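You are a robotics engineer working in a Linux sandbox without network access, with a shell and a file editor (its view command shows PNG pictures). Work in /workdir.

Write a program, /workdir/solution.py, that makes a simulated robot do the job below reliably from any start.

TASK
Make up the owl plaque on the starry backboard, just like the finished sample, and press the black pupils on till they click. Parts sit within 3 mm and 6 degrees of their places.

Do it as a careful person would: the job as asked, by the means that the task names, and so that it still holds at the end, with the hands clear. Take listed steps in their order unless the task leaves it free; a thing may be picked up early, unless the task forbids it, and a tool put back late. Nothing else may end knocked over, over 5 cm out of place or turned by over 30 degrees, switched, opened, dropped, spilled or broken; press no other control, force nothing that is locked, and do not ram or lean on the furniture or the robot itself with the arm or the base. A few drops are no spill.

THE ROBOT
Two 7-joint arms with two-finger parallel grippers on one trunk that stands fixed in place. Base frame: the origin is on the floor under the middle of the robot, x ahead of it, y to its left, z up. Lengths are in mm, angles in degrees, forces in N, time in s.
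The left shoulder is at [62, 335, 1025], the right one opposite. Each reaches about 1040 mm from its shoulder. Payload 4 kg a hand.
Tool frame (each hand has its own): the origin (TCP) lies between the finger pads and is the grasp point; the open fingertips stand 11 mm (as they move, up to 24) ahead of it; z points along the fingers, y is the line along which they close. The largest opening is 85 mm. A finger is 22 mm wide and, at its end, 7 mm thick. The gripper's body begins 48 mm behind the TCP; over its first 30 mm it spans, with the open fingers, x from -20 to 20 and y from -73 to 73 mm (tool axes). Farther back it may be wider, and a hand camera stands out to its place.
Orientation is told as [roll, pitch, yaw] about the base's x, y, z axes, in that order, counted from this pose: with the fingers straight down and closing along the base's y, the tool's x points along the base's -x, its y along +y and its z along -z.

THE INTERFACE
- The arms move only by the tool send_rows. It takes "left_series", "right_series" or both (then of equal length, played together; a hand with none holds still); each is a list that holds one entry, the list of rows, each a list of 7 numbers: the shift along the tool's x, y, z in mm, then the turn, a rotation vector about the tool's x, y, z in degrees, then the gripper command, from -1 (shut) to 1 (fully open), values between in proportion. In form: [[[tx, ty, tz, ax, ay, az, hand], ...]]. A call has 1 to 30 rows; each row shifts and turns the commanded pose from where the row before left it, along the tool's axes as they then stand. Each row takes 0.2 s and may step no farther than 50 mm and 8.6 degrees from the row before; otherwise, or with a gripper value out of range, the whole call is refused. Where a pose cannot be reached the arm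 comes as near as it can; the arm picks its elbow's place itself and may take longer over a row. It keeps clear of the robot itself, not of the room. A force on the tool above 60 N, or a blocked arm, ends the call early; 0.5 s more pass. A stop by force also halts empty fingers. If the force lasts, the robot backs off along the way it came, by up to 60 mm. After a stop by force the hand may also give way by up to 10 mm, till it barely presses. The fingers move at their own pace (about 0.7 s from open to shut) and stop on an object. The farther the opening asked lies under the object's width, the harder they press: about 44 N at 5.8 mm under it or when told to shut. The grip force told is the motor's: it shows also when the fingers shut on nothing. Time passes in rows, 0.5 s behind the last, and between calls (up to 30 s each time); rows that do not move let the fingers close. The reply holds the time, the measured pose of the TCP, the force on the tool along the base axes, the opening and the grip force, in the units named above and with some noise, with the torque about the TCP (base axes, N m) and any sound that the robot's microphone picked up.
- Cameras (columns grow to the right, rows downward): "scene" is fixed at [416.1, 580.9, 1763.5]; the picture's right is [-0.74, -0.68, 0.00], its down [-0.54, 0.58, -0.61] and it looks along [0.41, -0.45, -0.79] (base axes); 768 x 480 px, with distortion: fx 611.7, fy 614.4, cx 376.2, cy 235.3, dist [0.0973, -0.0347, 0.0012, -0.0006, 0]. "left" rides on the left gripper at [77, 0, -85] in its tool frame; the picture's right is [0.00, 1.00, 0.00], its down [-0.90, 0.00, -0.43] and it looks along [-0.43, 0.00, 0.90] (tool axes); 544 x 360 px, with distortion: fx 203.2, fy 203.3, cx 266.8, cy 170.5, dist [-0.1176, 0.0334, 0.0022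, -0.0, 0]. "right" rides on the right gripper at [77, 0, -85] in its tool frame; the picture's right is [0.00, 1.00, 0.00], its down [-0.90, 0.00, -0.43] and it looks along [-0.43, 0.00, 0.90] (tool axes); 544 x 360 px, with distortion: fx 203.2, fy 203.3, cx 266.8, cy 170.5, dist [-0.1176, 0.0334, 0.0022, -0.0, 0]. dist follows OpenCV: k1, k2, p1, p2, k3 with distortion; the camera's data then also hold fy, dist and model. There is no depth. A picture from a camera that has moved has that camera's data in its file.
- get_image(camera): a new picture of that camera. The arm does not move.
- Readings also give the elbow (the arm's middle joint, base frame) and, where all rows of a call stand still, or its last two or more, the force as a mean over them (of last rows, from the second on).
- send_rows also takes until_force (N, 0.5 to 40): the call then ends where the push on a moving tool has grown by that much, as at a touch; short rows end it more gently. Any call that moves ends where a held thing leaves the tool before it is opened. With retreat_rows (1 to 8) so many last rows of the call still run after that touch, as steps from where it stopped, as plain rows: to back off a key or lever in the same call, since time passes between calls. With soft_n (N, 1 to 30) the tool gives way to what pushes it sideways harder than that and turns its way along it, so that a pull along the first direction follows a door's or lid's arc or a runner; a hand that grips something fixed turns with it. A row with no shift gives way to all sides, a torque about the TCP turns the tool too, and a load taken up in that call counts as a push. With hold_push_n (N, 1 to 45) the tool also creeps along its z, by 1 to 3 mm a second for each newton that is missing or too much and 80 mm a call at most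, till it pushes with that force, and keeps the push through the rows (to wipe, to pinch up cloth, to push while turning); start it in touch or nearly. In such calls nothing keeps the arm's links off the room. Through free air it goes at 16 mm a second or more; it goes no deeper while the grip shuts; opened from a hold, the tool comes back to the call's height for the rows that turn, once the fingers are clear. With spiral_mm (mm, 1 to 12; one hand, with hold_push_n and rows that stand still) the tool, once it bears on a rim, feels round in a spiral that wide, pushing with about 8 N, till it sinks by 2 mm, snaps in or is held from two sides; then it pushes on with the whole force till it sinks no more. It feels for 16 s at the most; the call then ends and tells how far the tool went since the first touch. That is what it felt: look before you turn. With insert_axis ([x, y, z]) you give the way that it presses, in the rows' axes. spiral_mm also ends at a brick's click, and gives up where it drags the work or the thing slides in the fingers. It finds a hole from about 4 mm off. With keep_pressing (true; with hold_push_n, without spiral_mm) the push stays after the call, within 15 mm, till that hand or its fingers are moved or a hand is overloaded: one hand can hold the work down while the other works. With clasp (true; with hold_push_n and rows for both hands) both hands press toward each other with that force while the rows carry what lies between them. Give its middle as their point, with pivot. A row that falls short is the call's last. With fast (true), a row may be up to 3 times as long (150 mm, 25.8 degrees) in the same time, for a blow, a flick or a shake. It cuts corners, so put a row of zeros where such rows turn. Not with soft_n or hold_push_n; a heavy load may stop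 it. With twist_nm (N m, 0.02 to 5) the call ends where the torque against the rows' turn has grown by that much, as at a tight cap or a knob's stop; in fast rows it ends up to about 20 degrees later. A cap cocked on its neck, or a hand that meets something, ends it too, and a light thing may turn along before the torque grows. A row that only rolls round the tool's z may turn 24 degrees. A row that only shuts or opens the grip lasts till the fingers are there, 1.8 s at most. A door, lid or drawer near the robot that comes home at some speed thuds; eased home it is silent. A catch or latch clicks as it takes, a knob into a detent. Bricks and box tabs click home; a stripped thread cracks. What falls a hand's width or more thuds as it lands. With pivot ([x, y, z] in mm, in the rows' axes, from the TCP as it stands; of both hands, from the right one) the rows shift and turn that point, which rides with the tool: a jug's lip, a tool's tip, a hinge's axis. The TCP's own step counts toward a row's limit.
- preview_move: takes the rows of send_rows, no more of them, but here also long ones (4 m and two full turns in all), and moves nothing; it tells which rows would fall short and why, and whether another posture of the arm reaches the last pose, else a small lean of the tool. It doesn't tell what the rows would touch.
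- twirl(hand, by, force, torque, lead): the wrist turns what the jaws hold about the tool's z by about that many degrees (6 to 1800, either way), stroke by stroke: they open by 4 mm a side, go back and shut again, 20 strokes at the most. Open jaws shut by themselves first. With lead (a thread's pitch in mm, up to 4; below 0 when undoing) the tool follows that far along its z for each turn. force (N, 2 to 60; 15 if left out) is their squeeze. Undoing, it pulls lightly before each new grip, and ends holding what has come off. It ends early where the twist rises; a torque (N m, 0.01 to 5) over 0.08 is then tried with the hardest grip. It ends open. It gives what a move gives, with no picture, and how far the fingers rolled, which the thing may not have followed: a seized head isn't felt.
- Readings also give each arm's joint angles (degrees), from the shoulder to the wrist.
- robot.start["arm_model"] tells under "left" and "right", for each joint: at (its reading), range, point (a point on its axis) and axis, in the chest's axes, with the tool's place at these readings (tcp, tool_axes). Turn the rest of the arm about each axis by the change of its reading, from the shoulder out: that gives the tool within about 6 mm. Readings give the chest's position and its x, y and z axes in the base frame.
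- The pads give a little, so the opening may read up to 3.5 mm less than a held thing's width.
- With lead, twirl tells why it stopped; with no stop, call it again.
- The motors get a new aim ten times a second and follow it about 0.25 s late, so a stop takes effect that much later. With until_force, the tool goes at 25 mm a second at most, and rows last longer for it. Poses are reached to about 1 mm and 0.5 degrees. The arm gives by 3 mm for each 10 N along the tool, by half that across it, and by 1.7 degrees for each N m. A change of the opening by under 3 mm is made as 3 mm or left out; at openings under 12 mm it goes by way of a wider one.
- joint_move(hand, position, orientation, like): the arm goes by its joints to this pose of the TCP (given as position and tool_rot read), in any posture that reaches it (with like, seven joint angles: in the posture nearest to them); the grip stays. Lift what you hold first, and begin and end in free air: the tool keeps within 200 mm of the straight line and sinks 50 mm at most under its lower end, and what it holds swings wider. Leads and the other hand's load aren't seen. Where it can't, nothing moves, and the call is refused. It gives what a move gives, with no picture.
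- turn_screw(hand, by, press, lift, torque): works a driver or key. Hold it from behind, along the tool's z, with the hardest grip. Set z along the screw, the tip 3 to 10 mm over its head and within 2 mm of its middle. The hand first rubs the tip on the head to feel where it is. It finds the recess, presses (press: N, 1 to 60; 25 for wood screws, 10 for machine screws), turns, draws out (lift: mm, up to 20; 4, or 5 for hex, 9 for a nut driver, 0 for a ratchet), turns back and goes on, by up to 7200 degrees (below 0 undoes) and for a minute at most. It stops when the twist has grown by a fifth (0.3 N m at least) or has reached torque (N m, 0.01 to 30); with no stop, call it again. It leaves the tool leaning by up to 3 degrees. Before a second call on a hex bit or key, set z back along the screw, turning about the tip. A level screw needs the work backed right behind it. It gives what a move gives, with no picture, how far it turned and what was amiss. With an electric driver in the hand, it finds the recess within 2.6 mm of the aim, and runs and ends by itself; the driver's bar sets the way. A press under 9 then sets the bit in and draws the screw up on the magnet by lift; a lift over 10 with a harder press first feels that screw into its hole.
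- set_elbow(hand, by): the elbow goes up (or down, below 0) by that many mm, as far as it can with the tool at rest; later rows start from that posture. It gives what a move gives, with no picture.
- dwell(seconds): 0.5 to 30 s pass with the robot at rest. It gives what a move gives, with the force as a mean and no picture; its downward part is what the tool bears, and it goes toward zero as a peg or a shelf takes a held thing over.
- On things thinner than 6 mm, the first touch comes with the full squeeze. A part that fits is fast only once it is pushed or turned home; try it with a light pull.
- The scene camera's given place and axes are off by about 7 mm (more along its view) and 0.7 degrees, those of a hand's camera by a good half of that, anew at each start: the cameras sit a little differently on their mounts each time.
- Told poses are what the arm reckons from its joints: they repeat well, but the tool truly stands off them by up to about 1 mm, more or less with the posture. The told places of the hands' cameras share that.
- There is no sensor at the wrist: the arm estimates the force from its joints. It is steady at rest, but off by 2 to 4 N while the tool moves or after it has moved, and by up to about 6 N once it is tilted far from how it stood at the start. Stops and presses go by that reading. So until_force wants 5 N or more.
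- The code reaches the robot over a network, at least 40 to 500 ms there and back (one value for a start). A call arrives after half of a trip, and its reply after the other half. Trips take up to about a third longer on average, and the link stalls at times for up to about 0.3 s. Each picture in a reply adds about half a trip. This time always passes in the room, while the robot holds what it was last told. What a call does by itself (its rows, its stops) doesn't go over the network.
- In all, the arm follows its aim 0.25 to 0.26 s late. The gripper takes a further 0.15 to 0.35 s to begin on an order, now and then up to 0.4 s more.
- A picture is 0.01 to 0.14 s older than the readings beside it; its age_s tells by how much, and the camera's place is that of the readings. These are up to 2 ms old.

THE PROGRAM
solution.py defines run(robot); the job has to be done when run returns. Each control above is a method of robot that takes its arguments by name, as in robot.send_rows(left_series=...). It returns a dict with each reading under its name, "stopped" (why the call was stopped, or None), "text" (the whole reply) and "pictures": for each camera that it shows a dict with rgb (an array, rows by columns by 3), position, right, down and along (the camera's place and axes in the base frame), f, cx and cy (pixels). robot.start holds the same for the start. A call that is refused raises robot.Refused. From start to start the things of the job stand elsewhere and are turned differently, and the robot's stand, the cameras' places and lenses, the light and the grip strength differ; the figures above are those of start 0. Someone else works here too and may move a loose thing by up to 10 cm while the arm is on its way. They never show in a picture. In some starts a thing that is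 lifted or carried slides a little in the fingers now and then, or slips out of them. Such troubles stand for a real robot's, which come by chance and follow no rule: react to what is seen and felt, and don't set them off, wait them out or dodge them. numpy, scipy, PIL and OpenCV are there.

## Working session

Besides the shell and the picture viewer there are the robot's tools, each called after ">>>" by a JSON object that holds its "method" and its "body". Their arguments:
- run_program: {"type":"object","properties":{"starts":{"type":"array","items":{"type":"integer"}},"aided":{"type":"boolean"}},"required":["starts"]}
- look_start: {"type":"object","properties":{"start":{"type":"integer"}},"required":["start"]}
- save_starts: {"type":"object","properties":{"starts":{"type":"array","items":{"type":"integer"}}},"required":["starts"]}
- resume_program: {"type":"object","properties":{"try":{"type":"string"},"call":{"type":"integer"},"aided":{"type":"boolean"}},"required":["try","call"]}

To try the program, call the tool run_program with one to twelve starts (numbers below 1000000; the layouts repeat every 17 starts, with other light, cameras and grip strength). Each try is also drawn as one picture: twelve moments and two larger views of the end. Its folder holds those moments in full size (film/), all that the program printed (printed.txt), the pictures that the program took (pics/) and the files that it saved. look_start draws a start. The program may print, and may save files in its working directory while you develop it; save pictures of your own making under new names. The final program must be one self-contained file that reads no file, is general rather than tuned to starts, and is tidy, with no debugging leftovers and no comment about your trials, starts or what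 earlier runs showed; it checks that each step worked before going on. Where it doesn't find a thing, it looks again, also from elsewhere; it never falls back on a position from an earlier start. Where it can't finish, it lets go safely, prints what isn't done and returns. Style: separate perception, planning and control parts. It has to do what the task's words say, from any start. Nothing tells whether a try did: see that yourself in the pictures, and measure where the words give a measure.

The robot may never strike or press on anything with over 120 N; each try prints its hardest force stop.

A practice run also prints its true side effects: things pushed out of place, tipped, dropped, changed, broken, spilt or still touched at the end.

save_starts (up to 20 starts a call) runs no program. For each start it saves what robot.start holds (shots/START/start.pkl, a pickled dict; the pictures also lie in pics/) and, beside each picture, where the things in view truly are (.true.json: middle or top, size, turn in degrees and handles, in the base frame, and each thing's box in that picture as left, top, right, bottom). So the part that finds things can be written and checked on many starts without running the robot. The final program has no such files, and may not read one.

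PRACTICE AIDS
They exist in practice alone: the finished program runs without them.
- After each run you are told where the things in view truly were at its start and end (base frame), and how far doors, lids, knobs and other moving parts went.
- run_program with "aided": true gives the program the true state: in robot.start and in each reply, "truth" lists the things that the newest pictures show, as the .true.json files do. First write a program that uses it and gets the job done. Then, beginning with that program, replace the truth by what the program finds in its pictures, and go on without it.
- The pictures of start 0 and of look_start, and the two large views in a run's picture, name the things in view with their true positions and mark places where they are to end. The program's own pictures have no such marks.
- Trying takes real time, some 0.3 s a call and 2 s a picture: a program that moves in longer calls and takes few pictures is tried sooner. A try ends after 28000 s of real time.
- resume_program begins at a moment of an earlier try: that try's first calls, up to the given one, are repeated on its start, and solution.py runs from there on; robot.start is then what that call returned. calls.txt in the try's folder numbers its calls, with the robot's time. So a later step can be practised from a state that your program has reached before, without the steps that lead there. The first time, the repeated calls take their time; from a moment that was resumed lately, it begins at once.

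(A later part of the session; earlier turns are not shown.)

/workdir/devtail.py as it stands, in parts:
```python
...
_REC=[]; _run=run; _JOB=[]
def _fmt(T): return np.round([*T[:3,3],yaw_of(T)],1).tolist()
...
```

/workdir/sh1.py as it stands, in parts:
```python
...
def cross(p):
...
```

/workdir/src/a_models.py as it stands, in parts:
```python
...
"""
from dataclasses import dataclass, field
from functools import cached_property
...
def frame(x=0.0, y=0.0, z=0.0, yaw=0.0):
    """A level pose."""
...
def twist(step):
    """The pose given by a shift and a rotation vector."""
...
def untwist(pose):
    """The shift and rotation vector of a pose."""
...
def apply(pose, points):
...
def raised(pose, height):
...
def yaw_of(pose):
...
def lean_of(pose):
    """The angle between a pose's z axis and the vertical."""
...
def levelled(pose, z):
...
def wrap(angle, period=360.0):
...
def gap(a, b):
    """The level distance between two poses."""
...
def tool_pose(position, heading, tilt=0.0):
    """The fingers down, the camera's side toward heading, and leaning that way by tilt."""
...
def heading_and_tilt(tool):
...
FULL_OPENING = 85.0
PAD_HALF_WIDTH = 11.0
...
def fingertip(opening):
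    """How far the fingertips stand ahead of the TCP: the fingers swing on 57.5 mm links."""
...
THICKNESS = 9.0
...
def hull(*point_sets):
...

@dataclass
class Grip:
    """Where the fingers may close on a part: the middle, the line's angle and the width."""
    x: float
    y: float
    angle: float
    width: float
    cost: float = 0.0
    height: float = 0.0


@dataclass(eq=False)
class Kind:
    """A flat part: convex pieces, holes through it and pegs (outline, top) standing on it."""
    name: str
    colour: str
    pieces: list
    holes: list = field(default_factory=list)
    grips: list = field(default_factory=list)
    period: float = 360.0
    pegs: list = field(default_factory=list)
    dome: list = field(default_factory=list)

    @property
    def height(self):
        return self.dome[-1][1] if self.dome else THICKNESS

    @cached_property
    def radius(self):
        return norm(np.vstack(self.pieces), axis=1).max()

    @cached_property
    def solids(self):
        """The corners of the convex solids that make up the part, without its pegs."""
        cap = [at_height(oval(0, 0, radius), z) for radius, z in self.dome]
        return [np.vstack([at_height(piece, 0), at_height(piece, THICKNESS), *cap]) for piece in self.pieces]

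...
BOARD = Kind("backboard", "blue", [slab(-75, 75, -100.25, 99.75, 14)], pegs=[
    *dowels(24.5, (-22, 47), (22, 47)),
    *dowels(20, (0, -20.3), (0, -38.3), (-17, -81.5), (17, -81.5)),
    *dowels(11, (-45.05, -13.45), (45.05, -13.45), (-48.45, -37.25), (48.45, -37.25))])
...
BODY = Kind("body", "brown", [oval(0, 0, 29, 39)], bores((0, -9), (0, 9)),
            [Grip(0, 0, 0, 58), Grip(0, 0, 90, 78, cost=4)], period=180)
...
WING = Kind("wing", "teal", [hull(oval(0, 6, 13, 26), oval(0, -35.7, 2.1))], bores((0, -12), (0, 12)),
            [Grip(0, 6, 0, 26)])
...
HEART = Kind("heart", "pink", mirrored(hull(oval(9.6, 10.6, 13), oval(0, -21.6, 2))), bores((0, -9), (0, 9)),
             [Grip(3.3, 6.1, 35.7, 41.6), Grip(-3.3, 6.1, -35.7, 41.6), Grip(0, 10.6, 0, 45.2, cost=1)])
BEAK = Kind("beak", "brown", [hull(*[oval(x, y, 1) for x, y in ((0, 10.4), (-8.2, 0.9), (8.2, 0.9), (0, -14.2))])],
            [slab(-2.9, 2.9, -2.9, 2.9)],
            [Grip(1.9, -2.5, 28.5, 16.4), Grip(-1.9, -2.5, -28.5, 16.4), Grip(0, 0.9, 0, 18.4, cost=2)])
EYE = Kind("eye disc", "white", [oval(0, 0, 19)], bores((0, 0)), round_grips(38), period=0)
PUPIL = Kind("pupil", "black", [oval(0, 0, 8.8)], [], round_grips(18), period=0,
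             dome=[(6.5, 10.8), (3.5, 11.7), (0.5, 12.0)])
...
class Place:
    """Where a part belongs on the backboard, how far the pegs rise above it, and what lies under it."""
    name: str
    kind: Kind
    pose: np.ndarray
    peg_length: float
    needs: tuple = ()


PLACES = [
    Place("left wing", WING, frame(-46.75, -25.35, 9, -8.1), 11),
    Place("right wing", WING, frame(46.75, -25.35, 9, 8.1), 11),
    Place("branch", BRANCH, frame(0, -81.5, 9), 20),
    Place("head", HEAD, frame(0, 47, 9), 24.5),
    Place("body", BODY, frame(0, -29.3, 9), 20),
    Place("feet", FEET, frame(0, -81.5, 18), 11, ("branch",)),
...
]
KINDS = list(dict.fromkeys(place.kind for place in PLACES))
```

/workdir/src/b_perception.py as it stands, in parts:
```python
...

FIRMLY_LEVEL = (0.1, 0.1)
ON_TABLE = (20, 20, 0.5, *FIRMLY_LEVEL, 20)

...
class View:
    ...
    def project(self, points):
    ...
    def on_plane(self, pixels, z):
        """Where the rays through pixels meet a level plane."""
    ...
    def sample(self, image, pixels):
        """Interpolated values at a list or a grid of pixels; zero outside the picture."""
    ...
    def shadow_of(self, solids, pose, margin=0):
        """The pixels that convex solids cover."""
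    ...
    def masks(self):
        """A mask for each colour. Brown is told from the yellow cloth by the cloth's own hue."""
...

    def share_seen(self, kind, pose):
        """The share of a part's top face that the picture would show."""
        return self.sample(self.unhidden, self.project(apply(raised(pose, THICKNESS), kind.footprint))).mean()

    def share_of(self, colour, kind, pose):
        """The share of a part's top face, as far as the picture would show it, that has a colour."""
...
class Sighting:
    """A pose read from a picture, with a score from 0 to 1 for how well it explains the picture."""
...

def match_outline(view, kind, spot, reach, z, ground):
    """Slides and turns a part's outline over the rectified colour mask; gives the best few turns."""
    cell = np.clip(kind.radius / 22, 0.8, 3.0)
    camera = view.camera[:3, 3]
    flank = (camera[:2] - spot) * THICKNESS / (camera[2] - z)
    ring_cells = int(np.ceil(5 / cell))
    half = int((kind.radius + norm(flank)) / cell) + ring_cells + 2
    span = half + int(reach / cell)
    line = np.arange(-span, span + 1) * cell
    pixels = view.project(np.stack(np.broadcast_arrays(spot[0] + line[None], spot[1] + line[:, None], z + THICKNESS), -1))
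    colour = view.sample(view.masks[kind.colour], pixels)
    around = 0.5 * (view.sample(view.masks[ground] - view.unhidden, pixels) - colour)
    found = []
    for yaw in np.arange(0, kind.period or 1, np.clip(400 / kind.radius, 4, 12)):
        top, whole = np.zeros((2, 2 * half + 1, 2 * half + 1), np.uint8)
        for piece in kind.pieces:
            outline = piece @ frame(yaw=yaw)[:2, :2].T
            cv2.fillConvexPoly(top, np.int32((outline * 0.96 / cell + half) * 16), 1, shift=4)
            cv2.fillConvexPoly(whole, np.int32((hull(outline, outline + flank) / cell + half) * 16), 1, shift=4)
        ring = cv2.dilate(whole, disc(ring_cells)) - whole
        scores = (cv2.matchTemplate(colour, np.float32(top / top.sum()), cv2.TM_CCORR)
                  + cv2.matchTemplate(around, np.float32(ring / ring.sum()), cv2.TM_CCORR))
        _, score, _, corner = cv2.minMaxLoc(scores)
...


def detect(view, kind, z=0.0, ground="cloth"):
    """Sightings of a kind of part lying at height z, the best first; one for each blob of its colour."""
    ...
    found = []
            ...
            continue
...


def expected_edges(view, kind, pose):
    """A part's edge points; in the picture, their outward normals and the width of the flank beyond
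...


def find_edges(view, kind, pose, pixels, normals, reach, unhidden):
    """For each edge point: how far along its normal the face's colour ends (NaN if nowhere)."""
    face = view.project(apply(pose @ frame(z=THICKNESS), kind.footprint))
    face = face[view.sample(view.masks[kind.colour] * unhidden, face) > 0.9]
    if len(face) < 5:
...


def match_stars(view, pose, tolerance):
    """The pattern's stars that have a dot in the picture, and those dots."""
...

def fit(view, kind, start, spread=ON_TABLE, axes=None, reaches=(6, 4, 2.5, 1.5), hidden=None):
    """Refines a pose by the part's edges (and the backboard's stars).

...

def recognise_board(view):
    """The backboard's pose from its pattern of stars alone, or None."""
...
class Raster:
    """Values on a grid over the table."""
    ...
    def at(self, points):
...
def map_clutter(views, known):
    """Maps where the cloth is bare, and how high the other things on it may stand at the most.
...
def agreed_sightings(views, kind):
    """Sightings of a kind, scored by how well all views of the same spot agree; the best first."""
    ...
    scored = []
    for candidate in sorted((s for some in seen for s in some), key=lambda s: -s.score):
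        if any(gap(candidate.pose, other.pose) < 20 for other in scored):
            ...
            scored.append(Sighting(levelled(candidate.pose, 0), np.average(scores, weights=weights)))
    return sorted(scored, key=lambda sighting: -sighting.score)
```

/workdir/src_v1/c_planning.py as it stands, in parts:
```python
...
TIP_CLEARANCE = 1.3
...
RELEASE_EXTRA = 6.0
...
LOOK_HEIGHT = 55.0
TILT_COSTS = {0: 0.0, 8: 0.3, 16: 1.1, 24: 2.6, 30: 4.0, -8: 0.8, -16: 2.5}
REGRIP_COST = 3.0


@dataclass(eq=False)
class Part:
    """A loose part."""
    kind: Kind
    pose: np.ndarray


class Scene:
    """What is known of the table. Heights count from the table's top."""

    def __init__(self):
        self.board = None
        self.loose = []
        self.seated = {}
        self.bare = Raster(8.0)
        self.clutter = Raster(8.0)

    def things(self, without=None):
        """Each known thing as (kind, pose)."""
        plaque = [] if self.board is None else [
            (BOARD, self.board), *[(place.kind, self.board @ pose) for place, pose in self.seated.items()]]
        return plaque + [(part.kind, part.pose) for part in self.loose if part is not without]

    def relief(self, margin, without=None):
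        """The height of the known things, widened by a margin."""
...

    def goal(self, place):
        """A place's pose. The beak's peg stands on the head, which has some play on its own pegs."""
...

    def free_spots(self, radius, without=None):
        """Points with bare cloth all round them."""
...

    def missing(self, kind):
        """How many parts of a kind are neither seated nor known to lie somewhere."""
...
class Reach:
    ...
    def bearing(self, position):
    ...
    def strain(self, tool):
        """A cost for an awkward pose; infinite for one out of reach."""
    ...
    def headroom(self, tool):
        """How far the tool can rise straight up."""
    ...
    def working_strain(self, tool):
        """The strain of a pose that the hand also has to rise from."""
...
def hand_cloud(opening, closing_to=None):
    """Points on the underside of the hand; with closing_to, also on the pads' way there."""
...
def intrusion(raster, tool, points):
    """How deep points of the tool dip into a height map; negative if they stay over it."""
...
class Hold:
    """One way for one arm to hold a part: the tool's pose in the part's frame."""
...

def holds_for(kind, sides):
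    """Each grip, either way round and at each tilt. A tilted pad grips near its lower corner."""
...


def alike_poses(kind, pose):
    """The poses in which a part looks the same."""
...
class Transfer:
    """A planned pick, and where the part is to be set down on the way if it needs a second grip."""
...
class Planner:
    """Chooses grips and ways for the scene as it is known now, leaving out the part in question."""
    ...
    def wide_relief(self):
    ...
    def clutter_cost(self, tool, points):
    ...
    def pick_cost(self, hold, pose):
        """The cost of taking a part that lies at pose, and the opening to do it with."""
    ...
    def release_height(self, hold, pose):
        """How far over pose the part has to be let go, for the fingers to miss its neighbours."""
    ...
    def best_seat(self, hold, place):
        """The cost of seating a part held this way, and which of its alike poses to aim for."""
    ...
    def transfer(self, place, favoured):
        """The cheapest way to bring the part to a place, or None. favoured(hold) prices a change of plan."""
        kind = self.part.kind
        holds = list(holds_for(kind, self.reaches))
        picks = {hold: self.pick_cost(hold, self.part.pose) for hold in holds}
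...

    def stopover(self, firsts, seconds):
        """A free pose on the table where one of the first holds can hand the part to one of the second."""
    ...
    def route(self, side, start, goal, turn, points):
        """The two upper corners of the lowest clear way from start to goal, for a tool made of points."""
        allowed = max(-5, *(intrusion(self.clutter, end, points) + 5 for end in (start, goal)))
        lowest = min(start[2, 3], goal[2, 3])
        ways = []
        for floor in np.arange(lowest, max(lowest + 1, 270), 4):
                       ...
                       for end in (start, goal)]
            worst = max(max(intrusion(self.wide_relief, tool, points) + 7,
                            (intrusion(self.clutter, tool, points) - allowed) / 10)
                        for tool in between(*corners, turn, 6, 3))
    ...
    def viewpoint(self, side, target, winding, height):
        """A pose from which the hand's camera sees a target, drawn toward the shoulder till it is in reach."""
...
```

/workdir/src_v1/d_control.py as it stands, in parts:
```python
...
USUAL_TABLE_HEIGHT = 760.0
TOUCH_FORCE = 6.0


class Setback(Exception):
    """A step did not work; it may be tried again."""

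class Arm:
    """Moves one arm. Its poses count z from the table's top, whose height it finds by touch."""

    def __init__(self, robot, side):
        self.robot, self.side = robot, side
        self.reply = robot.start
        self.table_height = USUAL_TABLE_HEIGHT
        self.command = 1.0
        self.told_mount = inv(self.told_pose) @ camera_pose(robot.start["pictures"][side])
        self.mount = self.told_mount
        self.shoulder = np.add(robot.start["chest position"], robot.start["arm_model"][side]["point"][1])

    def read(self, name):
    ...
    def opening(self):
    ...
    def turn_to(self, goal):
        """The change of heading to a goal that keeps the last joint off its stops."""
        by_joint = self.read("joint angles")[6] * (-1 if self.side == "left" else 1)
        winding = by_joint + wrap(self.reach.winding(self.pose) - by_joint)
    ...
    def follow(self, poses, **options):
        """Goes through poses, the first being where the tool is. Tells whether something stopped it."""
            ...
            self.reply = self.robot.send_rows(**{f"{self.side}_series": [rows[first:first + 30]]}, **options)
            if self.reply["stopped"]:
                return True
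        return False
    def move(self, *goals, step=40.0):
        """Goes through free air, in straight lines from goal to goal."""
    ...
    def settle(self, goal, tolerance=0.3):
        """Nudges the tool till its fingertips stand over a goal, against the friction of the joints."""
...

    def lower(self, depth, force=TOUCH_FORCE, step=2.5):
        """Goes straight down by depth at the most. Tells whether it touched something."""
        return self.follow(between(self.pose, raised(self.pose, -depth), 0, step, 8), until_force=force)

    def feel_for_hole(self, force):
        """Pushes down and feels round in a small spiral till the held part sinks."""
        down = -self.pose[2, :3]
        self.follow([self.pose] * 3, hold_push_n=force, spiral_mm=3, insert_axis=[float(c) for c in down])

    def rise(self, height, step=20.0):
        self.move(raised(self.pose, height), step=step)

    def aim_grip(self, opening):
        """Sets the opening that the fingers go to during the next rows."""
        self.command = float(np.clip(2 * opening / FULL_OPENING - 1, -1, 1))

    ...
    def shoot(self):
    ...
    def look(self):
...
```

```bash
cd /workdir && python3 - <<'P'
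def sub(path, old, new, cnt=1):
    s=open(path).read(); assert s.count(old)>=1, (path, old); open(path,'w').write(s.replace(old,new,cnt))
def between(path, a, b, new):
    s=open(path).read(); i=s.index(a); j=s.index(b,i) if b else len(s); open(path,'w').write(s[:i]+new+s[j:])
A='src/a_models.py'; B='src/b_perception.py'; C='src/c_planning.py'; D='src/d_control.py'
sub(A,'from dataclasses import','from collections import Counter\nfrom copy import copy\nfrom dataclasses import')
sub(A,'''    """A flat part: convex pieces, holes through it and pegs (outline, top) standing on it."""''',
'''    """A flat part: convex pieces, holes through it and pegs (outline, top) standing on it."""''')
sub(A,'''    Place("body", BODY, frame(0, -29.3, 9), 20),''','''    Place("body", BODY, frame(0, -29.3, 9), 20, ("left wing", "right wing")),''')
sub(A,'''    """Where a part belongs on the backboard, how far the pegs rise above it, and what lies under it."""''',
'''    """Where a part belongs on the backboard, how far the pegs rise above it, and what must be there first."""''')

# ---- perception
sub(B,'''ON_TABLE = (20, 20, 0.5, *FIRMLY_LEVEL, 20)''','''ON_TABLE = (20, 20, 0.5, 0.1, 0.1, 20)
ANYHOW = (20, 20, 8, 12, 12, 20)''')
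sub(B,'FIRMLY_LEVEL = (0.1, 0.1)\n','')
sub(B,'''    def share_seen(self, kind, pose):''','''    def behind(self, things):
        """This view, with all that some (kind, pose) cover counted as hidden."""
        view = copy(self)
        for kind, pose in things:
            view.unhidden = view.unhidden * (1 - self.shadow_of(kind.solids, pose, 2))
        return view

    def unexplained(self, things):
        """This view, with the own colour of some (kind, pose) wiped from the masks where they lie."""
        view = copy(self)
        view.masks = dict(self.masks)
        tints = self.smooth / (norm(self.smooth, axis=2, keepdims=True) + 1)
        for kind, pose in things:
            own = self.shadow_of(kind.solids, pose, 3) * self.masks[kind.colour] > 0
            if own.any() and kind.colour == "brown":
                own &= norm(tints - np.median(tints[own], axis=0), axis=2) < 0.11
            view.masks[kind.colour] = view.masks[kind.colour] * ~own
        return view

    def share_seen(self, kind, pose):''')
sub(B,'def match_outline(view, kind, spot, reach, z, ground):','def match_outline(view, kind, spot, reach, z):')
sub(B,'''    around = 0.5 * (view.sample(view.masks[ground] - view.unhidden, pixels) - colour)
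''','''    around = 0.5 * (view.sample(view.masks["cloth"] - view.unhidden, pixels) - colour) if z == 0 else -colour
''')
between(B,'def detect(view','def expected_edges','''def blob_matches(view, kind, z):
    """For each blob of a part's colour, rough sightings of the part lying level at height z."""
    count, _, stats, middles = cv2.connectedComponentsWithStats(np.uint8(view.masks[kind.colour]))
    area = cv2.contourArea(np.float32(hull(*kind.pieces)))
    for label in range(1, count):
        spot, right, below = view.on_plane(middles[label] + np.array([[0, 0], [1, 0], [0, 1]]), z + THICKNESS)
        pixel_area = abs(np.cross(right - spot, below - spot)[2])
        blob_area = stats[label, cv2.CC_STAT_AREA] * pixel_area
        if pixel_area < 9 and 0.35 * area < blob_area < 20 * area:
            reach = 0.4 * kind.radius + 3 + np.sqrt(max(blob_area - 1.8 * area, 0))
            yield [rough for rough in match_outline(view, kind, spot[:2], reach, z) if rough.score > 0.45]


def detect(view, kind):
    """Sightings of a kind of part lying flat on the cloth, the best first."""
    found = []
    for matches in filter(None, blob_matches(view, kind, 0)):
        fits = [fit([view], kind, rough.pose, reaches=(4, 2.5, 1.5)) for rough in matches]
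        tries = [Sighting(fine.pose, rough.score * fine.score) for rough, fine in zip(matches, fits)]
        found.append(max(tries, key=by_score))
    return sorted(found, key=by_score, reverse=True)


def locate(views, kind, near):
    """Sightings, from views of several sides, of a part that may lie on or lean against other things."""
    found = []
    for view, z in product(views, (1, 12, 24)):
        for rough in (rough for matches in blob_matches(view, kind, z) for rough in matches):
            if gap(rough.pose, near) < 170:
                alone = fit([view], kind, rough.pose, ANYHOW)
                found.append(fit(views, kind, alone.pose, ANYHOW, reaches=(9, 7, 5, 4, 2.5, 1.5)))
    found = [sighting for sighting in found if -4 < sighting.pose[2, 3] < 45 and lean_of(sighting.pose) < 45]
    return sorted(found, key=by_score, reverse=True)


''')
sub(B,'''def match_outline(''','''def by_score(sighting):
    return sighting.score


def match_outline(''')
sub(B,'def find_edges(view, kind, pose, pixels, normals, reach, unhidden):','def find_edges(view, kind, pose, pixels, normals, reach):')
sub(B,'view.masks[kind.colour] * unhidden, face','view.masks[kind.colour] * view.unhidden, face')
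between(B,'def fit(view, kind','def recognise_board','''def pixel_motion(view, poses, points):
    """Points' pixels at the first pose, and how they move toward each of the other poses."""
    pixels, *moved = (view.project(apply(pose, points)) for pose in poses)
    return pixels, np.stack(moved, -1) - pixels[..., None]


def edge_terms(view, kind, poses, reach):
    """For each edge point in view: its error in pixels (NaN if it is not found), its trust and its slopes."""
    points, normals, flank, trust = expected_edges(view, kind, poses[0])
    pixels, motion = pixel_motion(view, poses, points)
    offsets = find_edges(view, kind, poses[0], pixels, normals, reach)
    offsets = np.where((flank > 1.5) & (offsets > flank / 2), offsets - flank, offsets)
    seen = np.minimum(*(view.sample(view.unhidden, pixels + out * normals) for out in (-2, 1))) > 0.99
    return np.c_[offsets, trust, np.einsum("ij,ijk->ik", normals, motion)][seen]


def star_terms(view, poses, reach):
    """For each coordinate of the stars in view: its error in pixels and its slopes."""
    stars, dots = match_stars(view, poses[0], reach + 0.5)
    pixels, motion = pixel_motion(view, poses, stars)
    return np.c_[(dots - pixels).ravel(), motion.reshape(-1, 6)]


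def fit(views, kind, start, spread=ON_TABLE, axes=None, reaches=(6, 4, 2.5, 1.5)):
    """Refines a pose by the part's edges (and the backboard's stars), sought within ever fewer pixels.

    spread tells how far the pose may differ from start, along and about the given axes.
    A seventh unknown is how far blur shifts all edges outward.
    """
    axes = start if axes is None else axes
    stiffness = 1 / np.r_[spread, 0.25] ** 2
    state, score, nudge = np.zeros(7), 0.0, 0.01

    def posed(step):
        return axes @ twist(step) @ inv(axes) @ start

    for reach in reaches:
        poses = [posed(state), *(posed(state + nudge * unit) for unit in np.eye(7)[:6])]
        seen = np.vstack([edge_terms(view, kind, poses, reach) for view in views])
        edges = seen[np.isfinite(seen[:, 0])]
        if len(edges) < 8:
            return Sighting(posed(state), 0.0)
        errors, trust = edges[:, 0] - state[6], edges[:, 1]
        jacobian = np.c_[edges[:, 2:] / nudge, np.ones(len(edges))]
        weights = trust * min(1, 30 * len(views) / trust.sum()) / 0.35 ** 2
        if kind is BOARD:
            stars = np.vstack([star_terms(view, poses, reach) for view in views])
            errors = np.r_[errors, stars[:, 0]]
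            jacobian = np.vstack([jacobian, np.c_[stars[:, 1:] / nudge, np.zeros(len(stars))]])
            weights = np.r_[weights / 2, np.full(len(stars), 1 / 0.15 ** 2)]
        step = np.zeros(7)
        for scale in np.array([1, 0.5, 0.3, 0.25]) * reach:
            robust = weights / (1 + ((errors - jacobian @ step) / scale) ** 2)
            step = np.linalg.solve(jacobian.T @ (robust[:, None] * jacobian) + np.diag(stiffness),
                                   jacobian.T @ (robust * errors) - stiffness * state)
        state = state + step
        agrees = np.abs(errors - jacobian @ step)[:len(edges)] < 0.8
        score = trust[agrees].sum() / seen[:, 1].sum()
    return Sighting(posed(state), score)


''')
sub(B,"for candidate in sorted((s for some in seen for s in some), key=lambda s: -s.score):","for candidate in sorted((s for some in seen for s in some), key=by_score, reverse=True):")
sub(B,"return sorted(scored, key=lambda sighting: -sighting.score)","return sorted(scored, key=by_score, reverse=True)")

# ---- planning
sub(C,'''    """A loose part."""
    kind: Kind
    pose: np.ndarray
''','''    """A loose part."""
    kind: Kind
    pose: np.ndarray

    @property
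    def askew(self):
        """Whether it lies on or leans against something."""
        return self.pose[2, 3] > 2.5 or lean_of(self.pose) > 6
''')
sub(C,'''        self.seated = {}
''','''        self.seated = {}
        self.lost = []
''')
sub(C,'''    """What is known of the table. Heights count from the table's top."""''',
'''    """What is known of the table: the loose parts, those on their pegs (posed in the backboard's frame)
    and those that have left the pose they were last seen in. Heights count from the table's top."""''')
sub(C,'''    def free_spots(self''','''    def lose(self, part):
        self.loose.remove(part)
        self.lost.append(part)

    def sits_at(self, place, pose):
        """Whether a part at this pose is on the pegs of a place, though maybe not all the way down."""
        offset = inv(self.board @ place.pose) @ pose
        turned = abs(wrap(yaw_of(offset), place.kind.period)) if place.kind.period else 0
        return (norm(offset[:2, 3]) < 2.5 and turned < 5 and -4 < offset[2, 3] < place.peg_length - 1.5
                and lean_of(offset) < 9)

    def add(self, kind, pose):
        """Enters a part that was missing, as seated if it has come to lie on its pegs."""
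        for place in self.open_places():
            if place.kind is kind and self.sits_at(place, pose):
                self.seated[place] = inv(self.board) @ pose
                return
        part = Part(kind, pose)
        self.loose.append(part if part.askew else Part(kind, levelled(pose, 0)))

    def open_places(self):
        """The empty places that can be filled now."""
        names = {place.name for place in self.seated}
        return [place for place in PLACES if place not in self.seated and names.issuperset(place.needs)]

    def free_spots(self''')
between(C,'def holds_for','def alike_poses','''def holds_for(grips, sides, lifts=(0,)):
    """Each grip, either way round, at each tilt and lift. A tilted pad grips near its lower corner."""
    for side, grip, turn, tilt, lift in product(sides, grips, (90, -90), TILT_COSTS, lifts):
        tool = tool_pose((0, 0, 0), grip.angle + turn, tilt)
        low_side = -1 if tilt >= 0 else 1
        inset = min(PAD_HALF_WIDTH, 1.7 / np.tan(np.radians(abs(tilt) + 1e-3)))
        middle = frame(grip.x, grip.y, grip.height + TIP_CLEARANCE + lift, grip.angle + turn)
        corner = apply(tool, (low_side * PAD_HALF_WIDTH, 0, fingertip(grip.width - 1)))
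        tool[:3, 3] = apply(middle, (low_side * inset, 0, 0)) - corner
        yield Hold(side, grip.width, tool, grip.cost + TILT_COSTS[tilt] + lift / 2)


''')
between(C,'''        kind = self.part.kind
        holds = list(''','    def stopover(','''        kind, askew = self.part.kind, self.part.askew
        holds = list(holds_for(kind.grips, self.reaches, (0, 2, 4) if askew else (0,)))
        picks = {hold: self.pick_cost(hold, self.part.pose) for hold in holds}
        pick_costs = {hold: picks[hold][0] + hold.cost + favoured(hold) for hold in holds}
        seat_costs, known = {}, {}
        for hold in holds:
            key = hold if kind.period else (hold.side, hold.cost)
            if key not in known:
                known[key] = self.best_seat(hold, place)[0]
            seat_costs[hold] = known[key]
        hold = min(holds, key=lambda h: pick_costs[h] + seat_costs[h])
        best = Transfer(self.part, hold, picks[hold][1], np.inf if askew else pick_costs[hold] + seat_costs[hold])
        firsts = sorted(holds, key=pick_costs.get)[:6]
        seconds = sorted(holds, key=lambda h: seat_costs[h] + h.cost)[:6]
        second_costs = {h: seat_costs[h] + h.cost + REGRIP_COST for h in seconds}
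        if pick_costs[firsts[0]] + second_costs[seconds[0]] < best.cost:
            cost, hold, stopover = self.stopover({h: pick_costs[h] for h in firsts}, second_costs)
            if cost < best.cost:
                best = Transfer(self.part, hold, picks[hold][1], cost, stopover)
        return best if best.cost < np.inf else None

    def push(self, place):
        """The easiest way to set the fingertips on a seated part, on both sides of its pegs."""
        kind = place.kind
        grip = Grip(0, 0, 90 if kind is BEAK else 0, PUSH_OPENINGS.get(kind, 0), height=kind.height)
        pose = self.scene.goal(place)

        def cost(hold):
            tool, points = pose @ hold.tool, hand_cloud(hold.width)
            blocked = max(intrusion(self.close_relief, tool, points), 0)
            return hold.cost + self.reaches[hold.side].working_strain(tool) + blocked + self.clutter_cost(tool, points)

        return min(holds_for([grip], self.reaches), key=cost)

''')
sub(C,'REGRIP_COST = 3.0\n','REGRIP_COST = 3.0\nPUSH_OPENINGS = {WING: 13, BODY: 20, HEART: 16, BEAK: 11, EYE: 16}\n')
sub(C,'''            worst = max(max(intrusion(self.wide_relief, tool, points) + 7,
''','''            worst = max(max(intrusion(obstacles, tool, points) + 7,
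''')
sub(C,'''        lowest = min(start[2, 3], goal[2, 3])
''','''        obstacles = Raster(1.0, np.maximum(self.wide_relief.values, THICKNESS))
        lowest = min(start[2, 3], goal[2, 3])
''')

# ---- control
sub(D,'''class Arm:
''','''@dataclass
class Load:
    """A part in the fingers: the planned hold, the part's pose in the tool's frame and the opening."""
    part: Part
    hold: Hold
    pose: np.ndarray
    width: float


class Arm:
''')
sub(D,'''        self.command = 1.0
''','''        self.command = 1.0
        self.load = None
        self.clicks = 0
''')
sub(D,'''    @property
    def reach(self):''','''    @property
    def holding(self):
        return self.load is not None and self.opening > self.load.width - 2.5

    @property
    def reach(self):''')
sub(D,'''            if self.reply["stopped"]:
''','''            self.clicks += any(word in str(self.reply.get("heard")) for word in ("snap", "click"))
            if self.load and (not self.holding or "left the tool" in str(self.reply["stopped"])):
                self.load.width = np.inf
                raise Setback(f"the {self.load.part.kind.name} slipped out of the fingers")
            if self.reply["stopped"]:
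''')
between(D,'    def lower(self','    def feel_for_hole','''    def lower(self, depth, force=TOUCH_FORCE, step=2.5):
        """Goes straight down by depth at the most, and leaves no push behind. Tells whether it touched."""
        goal = raised(self.pose, -depth)
        if self.follow(between(self.pose, goal, 0, step, 8), until_force=force):
            return True
        held_back = self.pose[2, 3] - goal[2, 3]
        if held_back > 2:
            self.follow([self.pose, raised(self.pose, held_back)])
        return held_back > 2

    def press(self, way, force):
        """Goes down a way and on against the arm's give, till it pushes with a force."""
        self.lower(max(way, 0) + 2 + GIVE * force, force, step=2)

''')
sub(D,'TOUCH_FORCE = 6.0\n','TOUCH_FORCE = 6.0\nGIVE = 1.2  # mm for each N, with the arm stretched out\n')
sub(D,'''        self.move(raised(self.pose, height), step=step)
''','''        self.move(raised(self.pose, min(height, self.reach.headroom(self.pose))), step=step)
''')
P
cat > src/e_job.py <<'P'


# ======================================================================================
# The job
# ======================================================================================

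SURVEY_HEIGHT = 280.0
SURVEY_STATIONS = [(500, 130, 0), (610, 130, 8), (720, 130, 18), (720, 400, 18), (610, 400, 8), (500, 400, 0)]
REST = (380, 480, 290)
CALIBRATION_VIEWS = [(0, 130), (-80, 110), (0, 70), (80, 110)]
INSPECTION_VIEWS = [(-80, 110), (0, 130), (80, 110)]
SURE_SCORE = 0.45
BOARD_SPREAD = (3, 3, 0.6, 0.15, 0.15, 1.5)
GRIPPED_SPREAD = (1.5, 0.7, 0.4, 0.2, 0.2, 4)
HELD_SPREAD = (0.5, 0.2, 0.3, 0.3, 0.6, 0.5)
SLID_SPREAD = (4, 0.3, 2, 0.5, 6, 1)
ASKEW_SPREAD = (1.5, 1.5, 1, 2, 2, 2)
SEATED_SPREAD = (0.4, 0.4, 4, 1.5, 1.5, 2)
SEATING_FORCES = (6, 12, 18)
CLICKING_FORCES = (6, 14, 20, 26, 32)
HOME_GAP = 1.3
ATTEMPTS = 8


class Job:
    def __init__(self, robot):
        self.arms = {side: Arm(robot, side) for side in ("left", "right")}
        self.scene = Scene()
        self.resting = set()
        self.vacated = []
        self.home = set()

    # ---- Moving about ----

    def planner(self, part=None):
        return Planner(self.scene, {side: arm.reach for side, arm in self.arms.items()}, part)

    def travel(self, arm, goal):
        """Takes a hand to a goal, once the other one is out of the way."""
        for other in self.arms.values():
            if other is not arm:
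                self.rest(other)
        self.resting.discard(arm.side)
        self.go(arm, goal)

    def go(self, arm, goal):
        """Takes a hand, open unless it holds a part, to a goal over everything in its way."""
        load = arm.load
        points = hand_cloud(arm.opening if load else FULL_OPENING)
        if load:
            kind = load.part.kind
            points = np.vstack([points, apply(load.pose, np.vstack([kind.footprint, kind.edges[0] * [1, 1, 0]]))])
        else:
            arm.aim_grip(FULL_OPENING)
        corners = self.planner(load and load.part).route(arm.side, arm.pose, goal, arm.turn_to(goal), points)
        arm.move(*corners, goal, step=25 if load else 40)

    def rest(self, arm):
        if arm.side not in self.resting:
            self.go(arm, tool_pose(np.multiply(REST, (1, arm.outward, 1)), 0))
            self.resting.add(arm.side)

    def arm_for(self, pose):
        """The arm to look at a pose with: the nearer one, or the one at work if it is near enough."""
        return min(self.arms.values(), key=lambda arm: -arm.outward * pose[1, 3] + 200 * (arm.side in self.resting))

    def tour(self, arm, target, stations):
        """Views of a target pose from each (winding, height) that is in reach."""
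        for winding, height in stations:
            tool = self.planner().viewpoint(arm.side, target[:3, 3], winding, height)
            if tool is not None:
                self.travel(arm, tool)
                yield arm.look()

    # ---- Getting to know the table ----

    def survey(self):
        """Pictures of the whole table, each with the arm that took it."""
        shots = []
        for arm, (x, y, tilt) in product(self.arms.values(), SURVEY_STATIONS):
            self.travel(arm, tool_pose((x, arm.outward * y, SURVEY_HEIGHT), 0, tilt))
            shots.append((arm, arm.shoot()))
        return shots

    def prepare(self):
        """Finds the backboard, calibrates both cameras on it and maps the table."""
        for arm in self.arms.values():
            arm.rise(max(SURVEY_HEIGHT - arm.pose[2, 3], 0))
        for arm in sorted(self.arms.values(), key=lambda arm: -arm.outward * arm.pose[1, 3]):
            self.rest(arm)
        shots = self.survey()
        views = [arm.view(shot) for arm, shot in shots]
        boards = agreed_sightings(views, BOARD)
        if not boards:
            raise Setback("the backboard is not in sight")
        self.scene.board = boards[0].pose
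        self.scene.bare, self.scene.clutter = map_clutter(views, [(BOARD, self.scene.board)])
        for arm in reversed(self.arms.values()):
            self.feel_table(arm)
            self.calibrate(arm)
        self.take_stock([arm.view(shot) for arm, shot in shots])

    def take_stock(self, views):
        """Takes the best sightings for the parts that are missing, the large parts first, and maps the rest."""
        scene = self.scene
        for kind in KINDS:
            for sighting in agreed_sightings(views, kind) if scene.missing(kind) else []:
                refuted = any(part.kind is kind and gap(part.pose, sighting.pose) < 20 for part in self.vacated)
                if scene.missing(kind) and sighting.score > 0.3 and scene.is_free(sighting.pose) and not refuted:
                    scene.loose.append(Part(kind, sighting.pose))
        scene.bare, scene.clutter = map_clutter(views, scene.things())

    def feel_table(self, arm):
        """Finds the table's height with the shut fingertips, on bare cloth near the backboard."""
        tools = [tool_pose((*spot, 70), arm.reach.bearing(spot)) for spot in self.scene.free_spots(45)]
        tools.sort(key=lambda tool: gap(tool, self.scene.board) + 200 * arm.reach.strain(tool))
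        for tool in tools[:16:4]:
            self.travel(arm, tool)
            if arm.look().share_of("cloth", EYE, levelled(arm.pose, 0)) < 0.95:
                continue
            arm.grip(0)
            arm.lower(22, step=5)
            touched = arm.lower(50, force=5, step=2)
            if touched:
                arm.table_height += apply(arm.pose, (0, 0, fingertip(0)))[2]
            arm.rise(60)
            if touched:
                return
        raise Setback("there is no bare place to feel the table")

    def calibrate(self, arm):
        """Finds how the hand's camera really sits, from views of the stars."""
        for _ in range(3):
            views = list(self.tour(arm, self.scene.board, CALIBRATION_VIEWS))
            found = [(view, board) for view, board in zip(views, map(recognise_board, views)) if board is not None]
            if found:
                self.scene.board = levelled(found[-1][1], 0)
            if len(found) >= 3:
                mount, board, misfit = calibrate(*zip(*found))
                if misfit < 0.8:
                    arm.mount, self.scene.board = mount, board
                    return
        raise Setback(f"the {arm.side} camera could not be calibrated")

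    # ---- Keeping up with the table ----

    def notice(self, view, wanted):
        """Updates the loose parts in a close view. The wanted part counts as lost unless it is seen."""
        scene = self.scene
        if wanted.askew:
            sighting = fit([view], wanted.kind, wanted.pose, ASKEW_SPREAD)
            wanted.pose = sighting.pose
            if sighting.score < 0.35:
                scene.lose(wanted)
        for kind in KINDS:
            shown = [part for part in scene.loose if part.kind is kind and not part.askew and (
                part is wanted or view.share_seen(kind, part.pose) > 0.9 and gap(part.pose, view.camera) < 200)]
            sightings = [s for s in detect(view, kind) if s.score > SURE_SCORE] if shown else []
            for part in shown:
                near = [s for s in sightings if gap(s.pose, part.pose) < 15]
                if near:
                    part.pose = levelled(near[0].pose, 0)
                elif part is wanted or view.share_of("cloth", kind, part.pose) > 0.4:
                    scene.lose(part)

    def search(self, kind, near):
        """Looks for a missing part round a pose, from three sides. It may lie on other things."""
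        scene = self.scene
        views = list(self.tour(self.arm_for(near), near, INSPECTION_VIEWS))
        if gap(near, scene.board) < 200:
            any(self.track_board(view) for view in reversed(views))
        for sighting in locate([view.unexplained(scene.things()) for view in views], kind, near):
            known = any(other is kind and gap(pose, sighting.pose) < 10 for other, pose in scene.things())
            if scene.missing(kind) and sighting.score > SURE_SCORE and not known:
                scene.add(kind, sighting.pose)

    def find_lost(self):
        """Looks for each part that has left its pose, since it may lie in the way."""
        while self.scene.lost:
            part = self.scene.lost.pop()
            self.vacated.append(part)
            if self.scene.missing(part.kind):
                self.search(part.kind, part.pose)

    def find_anywhere(self, kind):
        """Looks for a missing part on the backboard, and then all over the table."""
        self.search(kind, self.scene.board)
        if self.scene.missing(kind):
            self.take_stock([arm.view(shot) for arm, shot in self.survey()])
        if self.scene.missing(kind):
            raise Setback(f"no {kind.name} is in sight")

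    def track_board(self, view):
        """Updates the backboard's pose from a view, if it is about where it was. Tells whether it is."""
        sighting = fit([view.behind(self.scene.plaque())], BOARD, self.scene.board, BOARD_SPREAD)
        if sighting.score > 0.55:
            self.scene.board = sighting.pose
        return sighting.score > 0.55

    def find_board(self, arm):
        """Looks for a backboard that has been moved, and gives a view of it."""
        arm.rise(40)
        for view in self.tour(arm, self.scene.board, CALIBRATION_VIEWS):
            board = recognise_board(view)
            if board is not None:
                self.scene.board = levelled(board, 0)
                return view
        raise Setback("the backboard is not where it was")

    # ---- Taking a part ----

    def plan(self, place, current):
        """The best transfer of any loose part of the right kind, staying with the current one if it will do."""
        parts = [part for part in self.scene.loose if part.kind is place.kind]
        options = []
        for part in [part for part in parts if part.askew] or parts:
            def favoured(hold, part=part):
                kept = current is not None and current.part is part and self.hovers(part, hold)
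                return (0 if kept else 0.7) + (0.3 if hold.side in self.resting else 0)

            options.append(self.planner(part).transfer(place, favoured))
        if not any(options):
            raise Setback(f"there is no way to take the {place.kind.name}")
        return min(filter(None, options), key=lambda transfer: transfer.cost)

    def hovers(self, part, hold):
        """Whether a hand hangs over a part, about ready for a hold."""
        step = untwist(inv(self.arms[hold.side].pose) @ raised(part.pose @ hold.tool, LOOK_HEIGHT))
        return norm(step[:3]) < 20 and norm(step[3:]) < 7

    def approach(self, place):
        """Plans, goes over the part and looks, till the plan holds for what is seen there."""
        transfer = None
        for _ in range(5):
            earlier, transfer = transfer, self.plan(place, transfer)
            arm, part = self.arms[transfer.hold.side], transfer.part
            if earlier is not None and earlier.part is part and self.hovers(part, transfer.hold):
                return arm, transfer
            self.travel(arm, raised(part.pose @ transfer.hold.tool, LOOK_HEIGHT))
            self.notice(arm.look(), part)
            if part not in self.scene.loose:
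                break
        raise Setback(f"the {place.kind.name} is not where it was seen")

    def pick(self, arm, transfer):
        """Grips a part, and sees how it sits in the fingers."""
        part, hold = transfer.part, transfer.hold
        tool = part.pose @ hold.tool
        arm.aim_grip(transfer.opening)
        arm.move(raised(tool, 18), step=10)
        arm.settle(raised(tool, 18), tolerance=0.6)
        touched = arm.lower(arm.pose[2, 3] - tool[2, 3], step=3)
        height = arm.pose[2, 3] - tool[2, 3]
        if touched and height > (3.5 if part.askew else 2):
            raise Setback(f"the fingers met something over the {part.kind.name}")
        if abs(height) > 0.6 and not (touched and part.askew):
            arm.move(tool)
        arm.grip(0)
        if not max(hold.width - 5, 2) < arm.opening < hold.width + 2.5:
            raise Setback(f"the grip on the {part.kind.name} is {arm.opening:.0f} mm wide")
        pose = inv(arm.pose) @ part.pose if part.askew else self.see_grip(arm.look(), part, hold)
        arm.load = Load(part, hold, pose, arm.opening)

    @staticmethod
    def see_grip(view, part, hold):
        """The pose in the tool's frame of a part that the fingers have just centred."""
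        jaws = frame(*view.tool[:2, 3], 0, heading_and_tilt(view.tool)[0])
        off_centre = (inv(jaws) @ part.pose @ hold.tool)[1, 3]
        centred = jaws @ frame(y=-off_centre) @ inv(jaws) @ part.pose
        sighting = fit([view], part.kind, centred, GRIPPED_SPREAD, jaws, (4, 2.5, 1.5, 1.5))
        if sighting.score < SURE_SCORE:
            raise Setback(f"the {part.kind.name} does not sit in the fingers as planned")
        return inv(view.tool) @ sighting.pose

    @staticmethod
    def check_grip(view, load):
        """Updates a held part's pose, which may have slid in the fingers on the way."""
        kind, start, axes = load.part.kind, view.tool @ load.pose, view.tool @ frame(z=load.pose[2, 3])
        kept = fit([view], kind, start, HELD_SPREAD, axes, (4, 2.5, 1.5, 1.5))
        slid = fit([view], kind, start, SLID_SPREAD, axes, (10, 8, 6, 4, 2.5, 1.5, 1.5))
        sighting = slid if slid.score > kept.score + 0.15 else kept
        if sighting.score < SURE_SCORE:
            raise Setback(f"the {kind.name} has slid in the fingers")
        load.pose = inv(view.tool) @ sighting.pose

    # ---- Putting a part down ----

    def carry(self, arm, pose):
        self.travel(arm, pose @ inv(arm.load.pose))

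    @staticmethod
    def let_go(arm):
        """Opens a little, and leaves straight upward."""
        arm.load = None
        arm.grip(min(arm.opening + 1 + RELEASE_EXTRA, FULL_OPENING))
        arm.rise(20, step=7)
        arm.aim_grip(FULL_OPENING)
        arm.rise(LOOK_HEIGHT - 20, step=10)

    def set_down(self, arm, pose):
        self.carry(arm, raised(pose, 18))
        arm.press(18, TOUCH_FORCE)
        arm.load.part.pose = levelled(arm.pose @ arm.load.pose, 0)
        self.let_go(arm)

    def line_up(self, arm, place):
        """Brings a held part over its pegs, by one picture of both. Gives the pose that it is to end in."""
        load = arm.load
        for _ in range(3):
            cost, goal = self.planner(load.part).best_seat(load.actual_hold, place)
            if cost == np.inf:
                raise Setback(f"the {place.name} cannot be seated as it is held")
            turn = inv(self.scene.goal(place)) @ goal
            self.carry(arm, raised(goal, place.peg_length + 5))
            view = arm.look()
            self.check_grip(view, load)
            if self.track_board(view.behind([(load.part.kind, view.tool @ load.pose)])):
                goal = self.scene.goal(place) @ turn
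                arm.settle(raised(goal, place.peg_length + 2.5) @ inv(load.pose))
                return goal
            self.find_board(arm)
        raise Setback("the backboard does not stay in place")

    def insert(self, arm, place, goal):
        """Pushes a lined-up part down its pegs, as far as the fingers can follow. Gives the way that is left."""
        release = self.planner(arm.load.part).release_height(arm.load.actual_hold, goal)
        clicks = arm.clicks

        def height():
            return (inv(goal) @ arm.pose @ arm.load.pose)[2, 3]

        for force in CLICKING_FORCES if place.kind is PUPIL else SEATING_FORCES:
            if release:
                arm.lower(height() - release, force, step=2)
            else:
                arm.press(height(), force)
            if force > TOUCH_FORCE and height() > place.peg_length - 2.5:
                break
            if place.kind is PUPIL and arm.clicks > clicks:
                return 0.0
            if place.kind is not PUPIL and height() < release + HOME_GAP:
                break
        return max(height(), HOME_GAP) if place.kind is PUPIL else height()

    def seat(self, arm, place):
        """Puts a held part on its pegs."""
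        part = arm.load.part
        for _ in range(3):
            goal = self.line_up(arm, place)
            left = self.insert(arm, place, goal)
            if left < place.peg_length - 2.5:
                self.scene.loose.remove(part)
                self.scene.seated[place] = inv(self.scene.board) @ goal
                self.let_go(arm)
                self.verify(arm, place)
                if left < HOME_GAP:
                    self.home.add(place)
                return
            arm.rise(7)
        raise Setback(f"the {place.name} does not go on its pegs")

    def verify(self, arm, place):
        """Checks by a picture that a part has stayed on its pegs."""
        scene = self.scene
        view = arm.look()
        if not self.track_board(view):
            view = self.find_board(arm)
        sighting = fit([view], place.kind, scene.board @ scene.seated[place], SEATED_SPREAD)
        if sighting.score > SURE_SCORE and scene.sits_at(place, sighting.pose):
            scene.seated[place] = inv(scene.board) @ sighting.pose
            return
        scene.lost.append(Part(place.kind, scene.board @ scene.seated.pop(place)))
        raise Setback(f"the {place.name} is not seen on its pegs")

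    def push_home(self, place):
        """Presses a part that is on its pegs with the fingertips, till it is felt to be down or clicks."""
        hold = self.planner().push(place)
        arm = self.arms[hold.side]
        self.travel(arm, raised(self.scene.goal(place) @ hold.tool, LOOK_HEIGHT))
        self.verify(arm, place)
        tool = raised(self.scene.goal(place) @ hold.tool, -TIP_CLEARANCE)
        arm.grip(hold.width)
        arm.move(raised(tool, place.peg_length + 3), step=10)
        arm.settle(raised(tool, place.peg_length + 3), tolerance=0.6)
        clicks = arm.clicks
        for force in CLICKING_FORCES if place.kind is PUPIL else SEATING_FORCES:
            arm.press(arm.pose[2, 3] - tool[2, 3], force)
            down = arm.clicks > clicks or arm.pose[2, 3] - tool[2, 3] < HOME_GAP + 0.5
            if arm.clicks > clicks or down and place.kind is not PUPIL:
                break
        arm.rise(place.peg_length + 3, step=7)
        self.let_go(arm)
        self.verify(arm, place)
        if not down:
            raise Setback(f"the {place.name} does not go all the way down")
        self.home.add(place)

    # ---- The whole ----

    def fill(self, place):
        """Brings a part to a place, with a change of grip on the way where one is needed."""
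        for _ in range(4):
            arm, transfer = self.approach(place)
            self.pick(arm, transfer)
            if transfer.stopover is None:
                return self.seat(arm, place)
            self.set_down(arm, transfer.stopover)
        raise Setback(f"no grip will do for the {place.name}")

    def free_hand(self, arm):
        """Gets a hand empty and clear: a part that it still holds is laid on bare cloth."""
        load = arm.load
        if arm.holding:
            arm.rise(20)
            spot = self.planner(load.part).stopover({load.hold: 0}, {load.hold: 0})[2]
            return self.set_down(arm, load.part.pose if spot is None else spot)
        if load:
            load.part.pose = levelled(arm.pose @ load.pose, 0)
            self.scene.lose(load.part)
        if arm.side not in self.resting:
            self.let_go(arm)

    def attempt(self, step, *arguments):
        """Does a step. After a setback it frees the hands and gives False."""
        try:
            step(*arguments)
            return True
        except Setback as setback:
            print(f"Setback: {setback}.")
        for arm in [*self.arms.values()] * 2:
            try:
                if arm.load or arm.command < 1:
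                    self.free_hand(arm)
            except Setback as setback:
                print(f"Setback: {setback}.")
        return False

    def advance(self, place):
        """Takes the next step that a place needs."""
        if self.scene.lost:
            self.find_lost()
        elif place in self.scene.seated:
            self.push_home(place)
        elif any(part.kind is place.kind for part in self.scene.loose):
            self.fill(place)
        else:
            self.find_anywhere(place.kind)

    def assemble(self):
        """Works through the places in order, the pupils last; one that keeps failing waits for the others."""
        failures = Counter()
        while True:
            due = [place for place in [*self.scene.seated, *self.scene.open_places()]
                   if place not in self.home and failures[place] < ATTEMPTS]
            if not due:
                return
            place = min(due, key=lambda p: (p.kind is PUPIL, failures[p] // 3))
            failures[place] += not self.attempt(self.advance, place)


def run(robot):
    job = Job(robot)
    if any(job.attempt(job.prepare) for _ in range(3)):
        job.assemble()
    for arm in job.arms.values():
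        job.attempt(job.rest, arm)
    undone = [place.name for place in PLACES if place not in job.home]
    print(f"Not done: {', '.join(undone)}." if undone else "The owl plaque is complete.")
P
python3 - <<'P'
def sub(path, old, new, cnt=1):
    s=open(path).read(); assert s.count(old)>=1, (path, old); open(path,'w').write(s.replace(old,new,cnt))
A='/workdir/src/a_models.py'; C='/workdir/src/c_planning.py'; D='/workdir/src/d_control.py'
sub(A,'KINDS = list(dict.fromkeys(place.kind for place in PLACES))','KINDS = sorted(dict.fromkeys(place.kind for place in PLACES), key=lambda kind: -kind.radius)')
sub(C,'''    def things(self, without=None):
        """Each known thing as (kind, pose)."""
        plaque = [] if self.board is None else [
            (BOARD, self.board), *[(place.kind, self.board @ pose) for place, pose in self.seated.items()]]
        return plaque + [(part.kind, part.pose) for part in self.loose if part is not without]
''','''    def plaque(self):
        """Each seated part as (kind, pose)."""
        return [(place.kind, self.board @ pose) for place, pose in self.seated.items()]

    def things(self, without=None):
        """Each known thing as (kind, pose)."""
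        board = [] if self.board is None else [(BOARD, self.board)]
        return board + self.plaque() + [(part.kind, part.pose) for part in self.loose if part is not without]
''')
sub(C,'''    def goal(self, place):''','''    def is_free(self, pose):
        return self.relief(2).at(pose[:3, 3]) == 0

    def goal(self, place):''')
sub(D,'''    width: float


class Arm''','''    width: float

    @property
    def actual_hold(self):
        return Hold(self.hold.side, self.width, inv(self.pose), 0)


class Arm''')
sub(D,'''        self.robot, self.side = robot, side
''','''        self.robot, self.side = robot, side
        self.outward = 1 if side == "left" else -1
''')
sub(D,'''self.read("joint angles")[6] * (-1 if self.side == "left" else 1)''','''-self.outward * self.read("joint angles")[6]''')
P
cat > devhooks.py <<'P'
_cal=calibrate
def calibrate(views,boards):
    m0=views[0].mount; m,b,e=_cal(views,boards); _REC.append(('note','cal %s %s misfit %.2f %s %s'%(np.round(untwist(inv(m0)@m),2).tolist(),_fmt(b),e,[len(v.stars) for v in views],[round(float(a.table_height),1) for a in _JOB[0].arms.values()]))); return m,b,e
_fit=fit
def fit(views,kind,start,*a,**k):
    s=_fit(views,kind,start,*a,**k)
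    import sys; by=sys._getframe(1).f_code.co_name
    if by not in('detect','locate','<listcomp>'):
        ax=a[1] if len(a)>1 else start
        _REC.append(('fit',by,kind.name,start,s.pose,s.score,a,k))
        _REC.append(('note','  fit %s %s %.2f d=%s'%(by,kind.name,s.score,np.round(untwist(inv(ax)@s.pose@inv(start)@ax),2).tolist())))
    return s
_loc=locate
def locate(views,kind,near):
    r=_loc(views,kind,near); _REC.append(('note','LOCATE %s near %s: %s'%(kind.name,_fmt(near),[(_fmt(s.pose),round(float(lean_of(s.pose))),round(float(s.score),2)) for s in r[:2]]))); return r
def _wrap(cls,name,f):
    g=getattr(cls,name)
    def w(self,*a,**k):
        try: r=g(self,*a,**k)
        except Setback as e:
            if not getattr(e,'noted',0): e.noted=1; _REC.append(('note','SETBACK in %s: %s'%(name,e)))
            raise
        f(self,r,*a); return r
    setattr(cls,name,w)
_wrap(Job,'plan',lambda j,t,place,*a:_REC.append(('note','PLAN %s %s at %s w%.0f head/tilt %s cost %.1f stop %s'%(place.name,t.hold.side,_fmt(t.part.pose),t.hold.width,np.round(heading_and_tilt(t.part.pose@t.hold.tool)).tolist(),t.cost,None if t.stopover is None else _fmt(t.stopover)))))
_wrap(Job,'verify',lambda j,r,arm,place:_REC.append(('note','SEATED %s %s'%(place.name,np.round(untwist(inv(place.pose)@j.scene.seated[place]),1).tolist()) if place in j.scene.seated else 'NOT SEATED '+place.name)))
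_wrap(Job,'insert',lambda j,r,arm,place,goal:_REC.append(('note','INSERT %s left %.1f'%(place.name,r))))
_wrap(Job,'push_home',lambda j,r,place:_REC.append(('note','PUSHED %s'%place.name)))
for _n in('pick','seat','approach','set_down','advance','prepare','free_hand'): _wrap(Job,_n,lambda *a:None)
P
./build.sh; python3 -m pyflakes final.py 2>/dev/null | head; awk 'length>120' final.py
```

```text
1736 final.py
                 "pink": hued(-45, 12, 0.1) & (value > 0.4), "white": (saturation < 0.4 * cloth_saturation) & (value > 0.55),
    pixels = view.project(np.stack(np.broadcast_arrays(spot[0] + line[None], spot[1] + line[:, None], z + THICKNESS), -1))
        index = np.clip(np.int32((points[..., :2] - self.ORIGIN) / self.cell + 0.5), 0, np.array(self.values.shape[::-1]) - 1)
        cv2.fillConvexPoly(self.values, np.int32((outline[:, :2] - self.ORIGIN) / self.cell * 16), float(value), shift=4)
        options = [(self.seat_cost(hold, place, pose), pose) for pose in alike_poses(place.kind, self.scene.goal(place))]
        return View(picture, raised(camera_pose(picture) @ inv(self.told_mount), -self.table_height), self.mount, opening)
```

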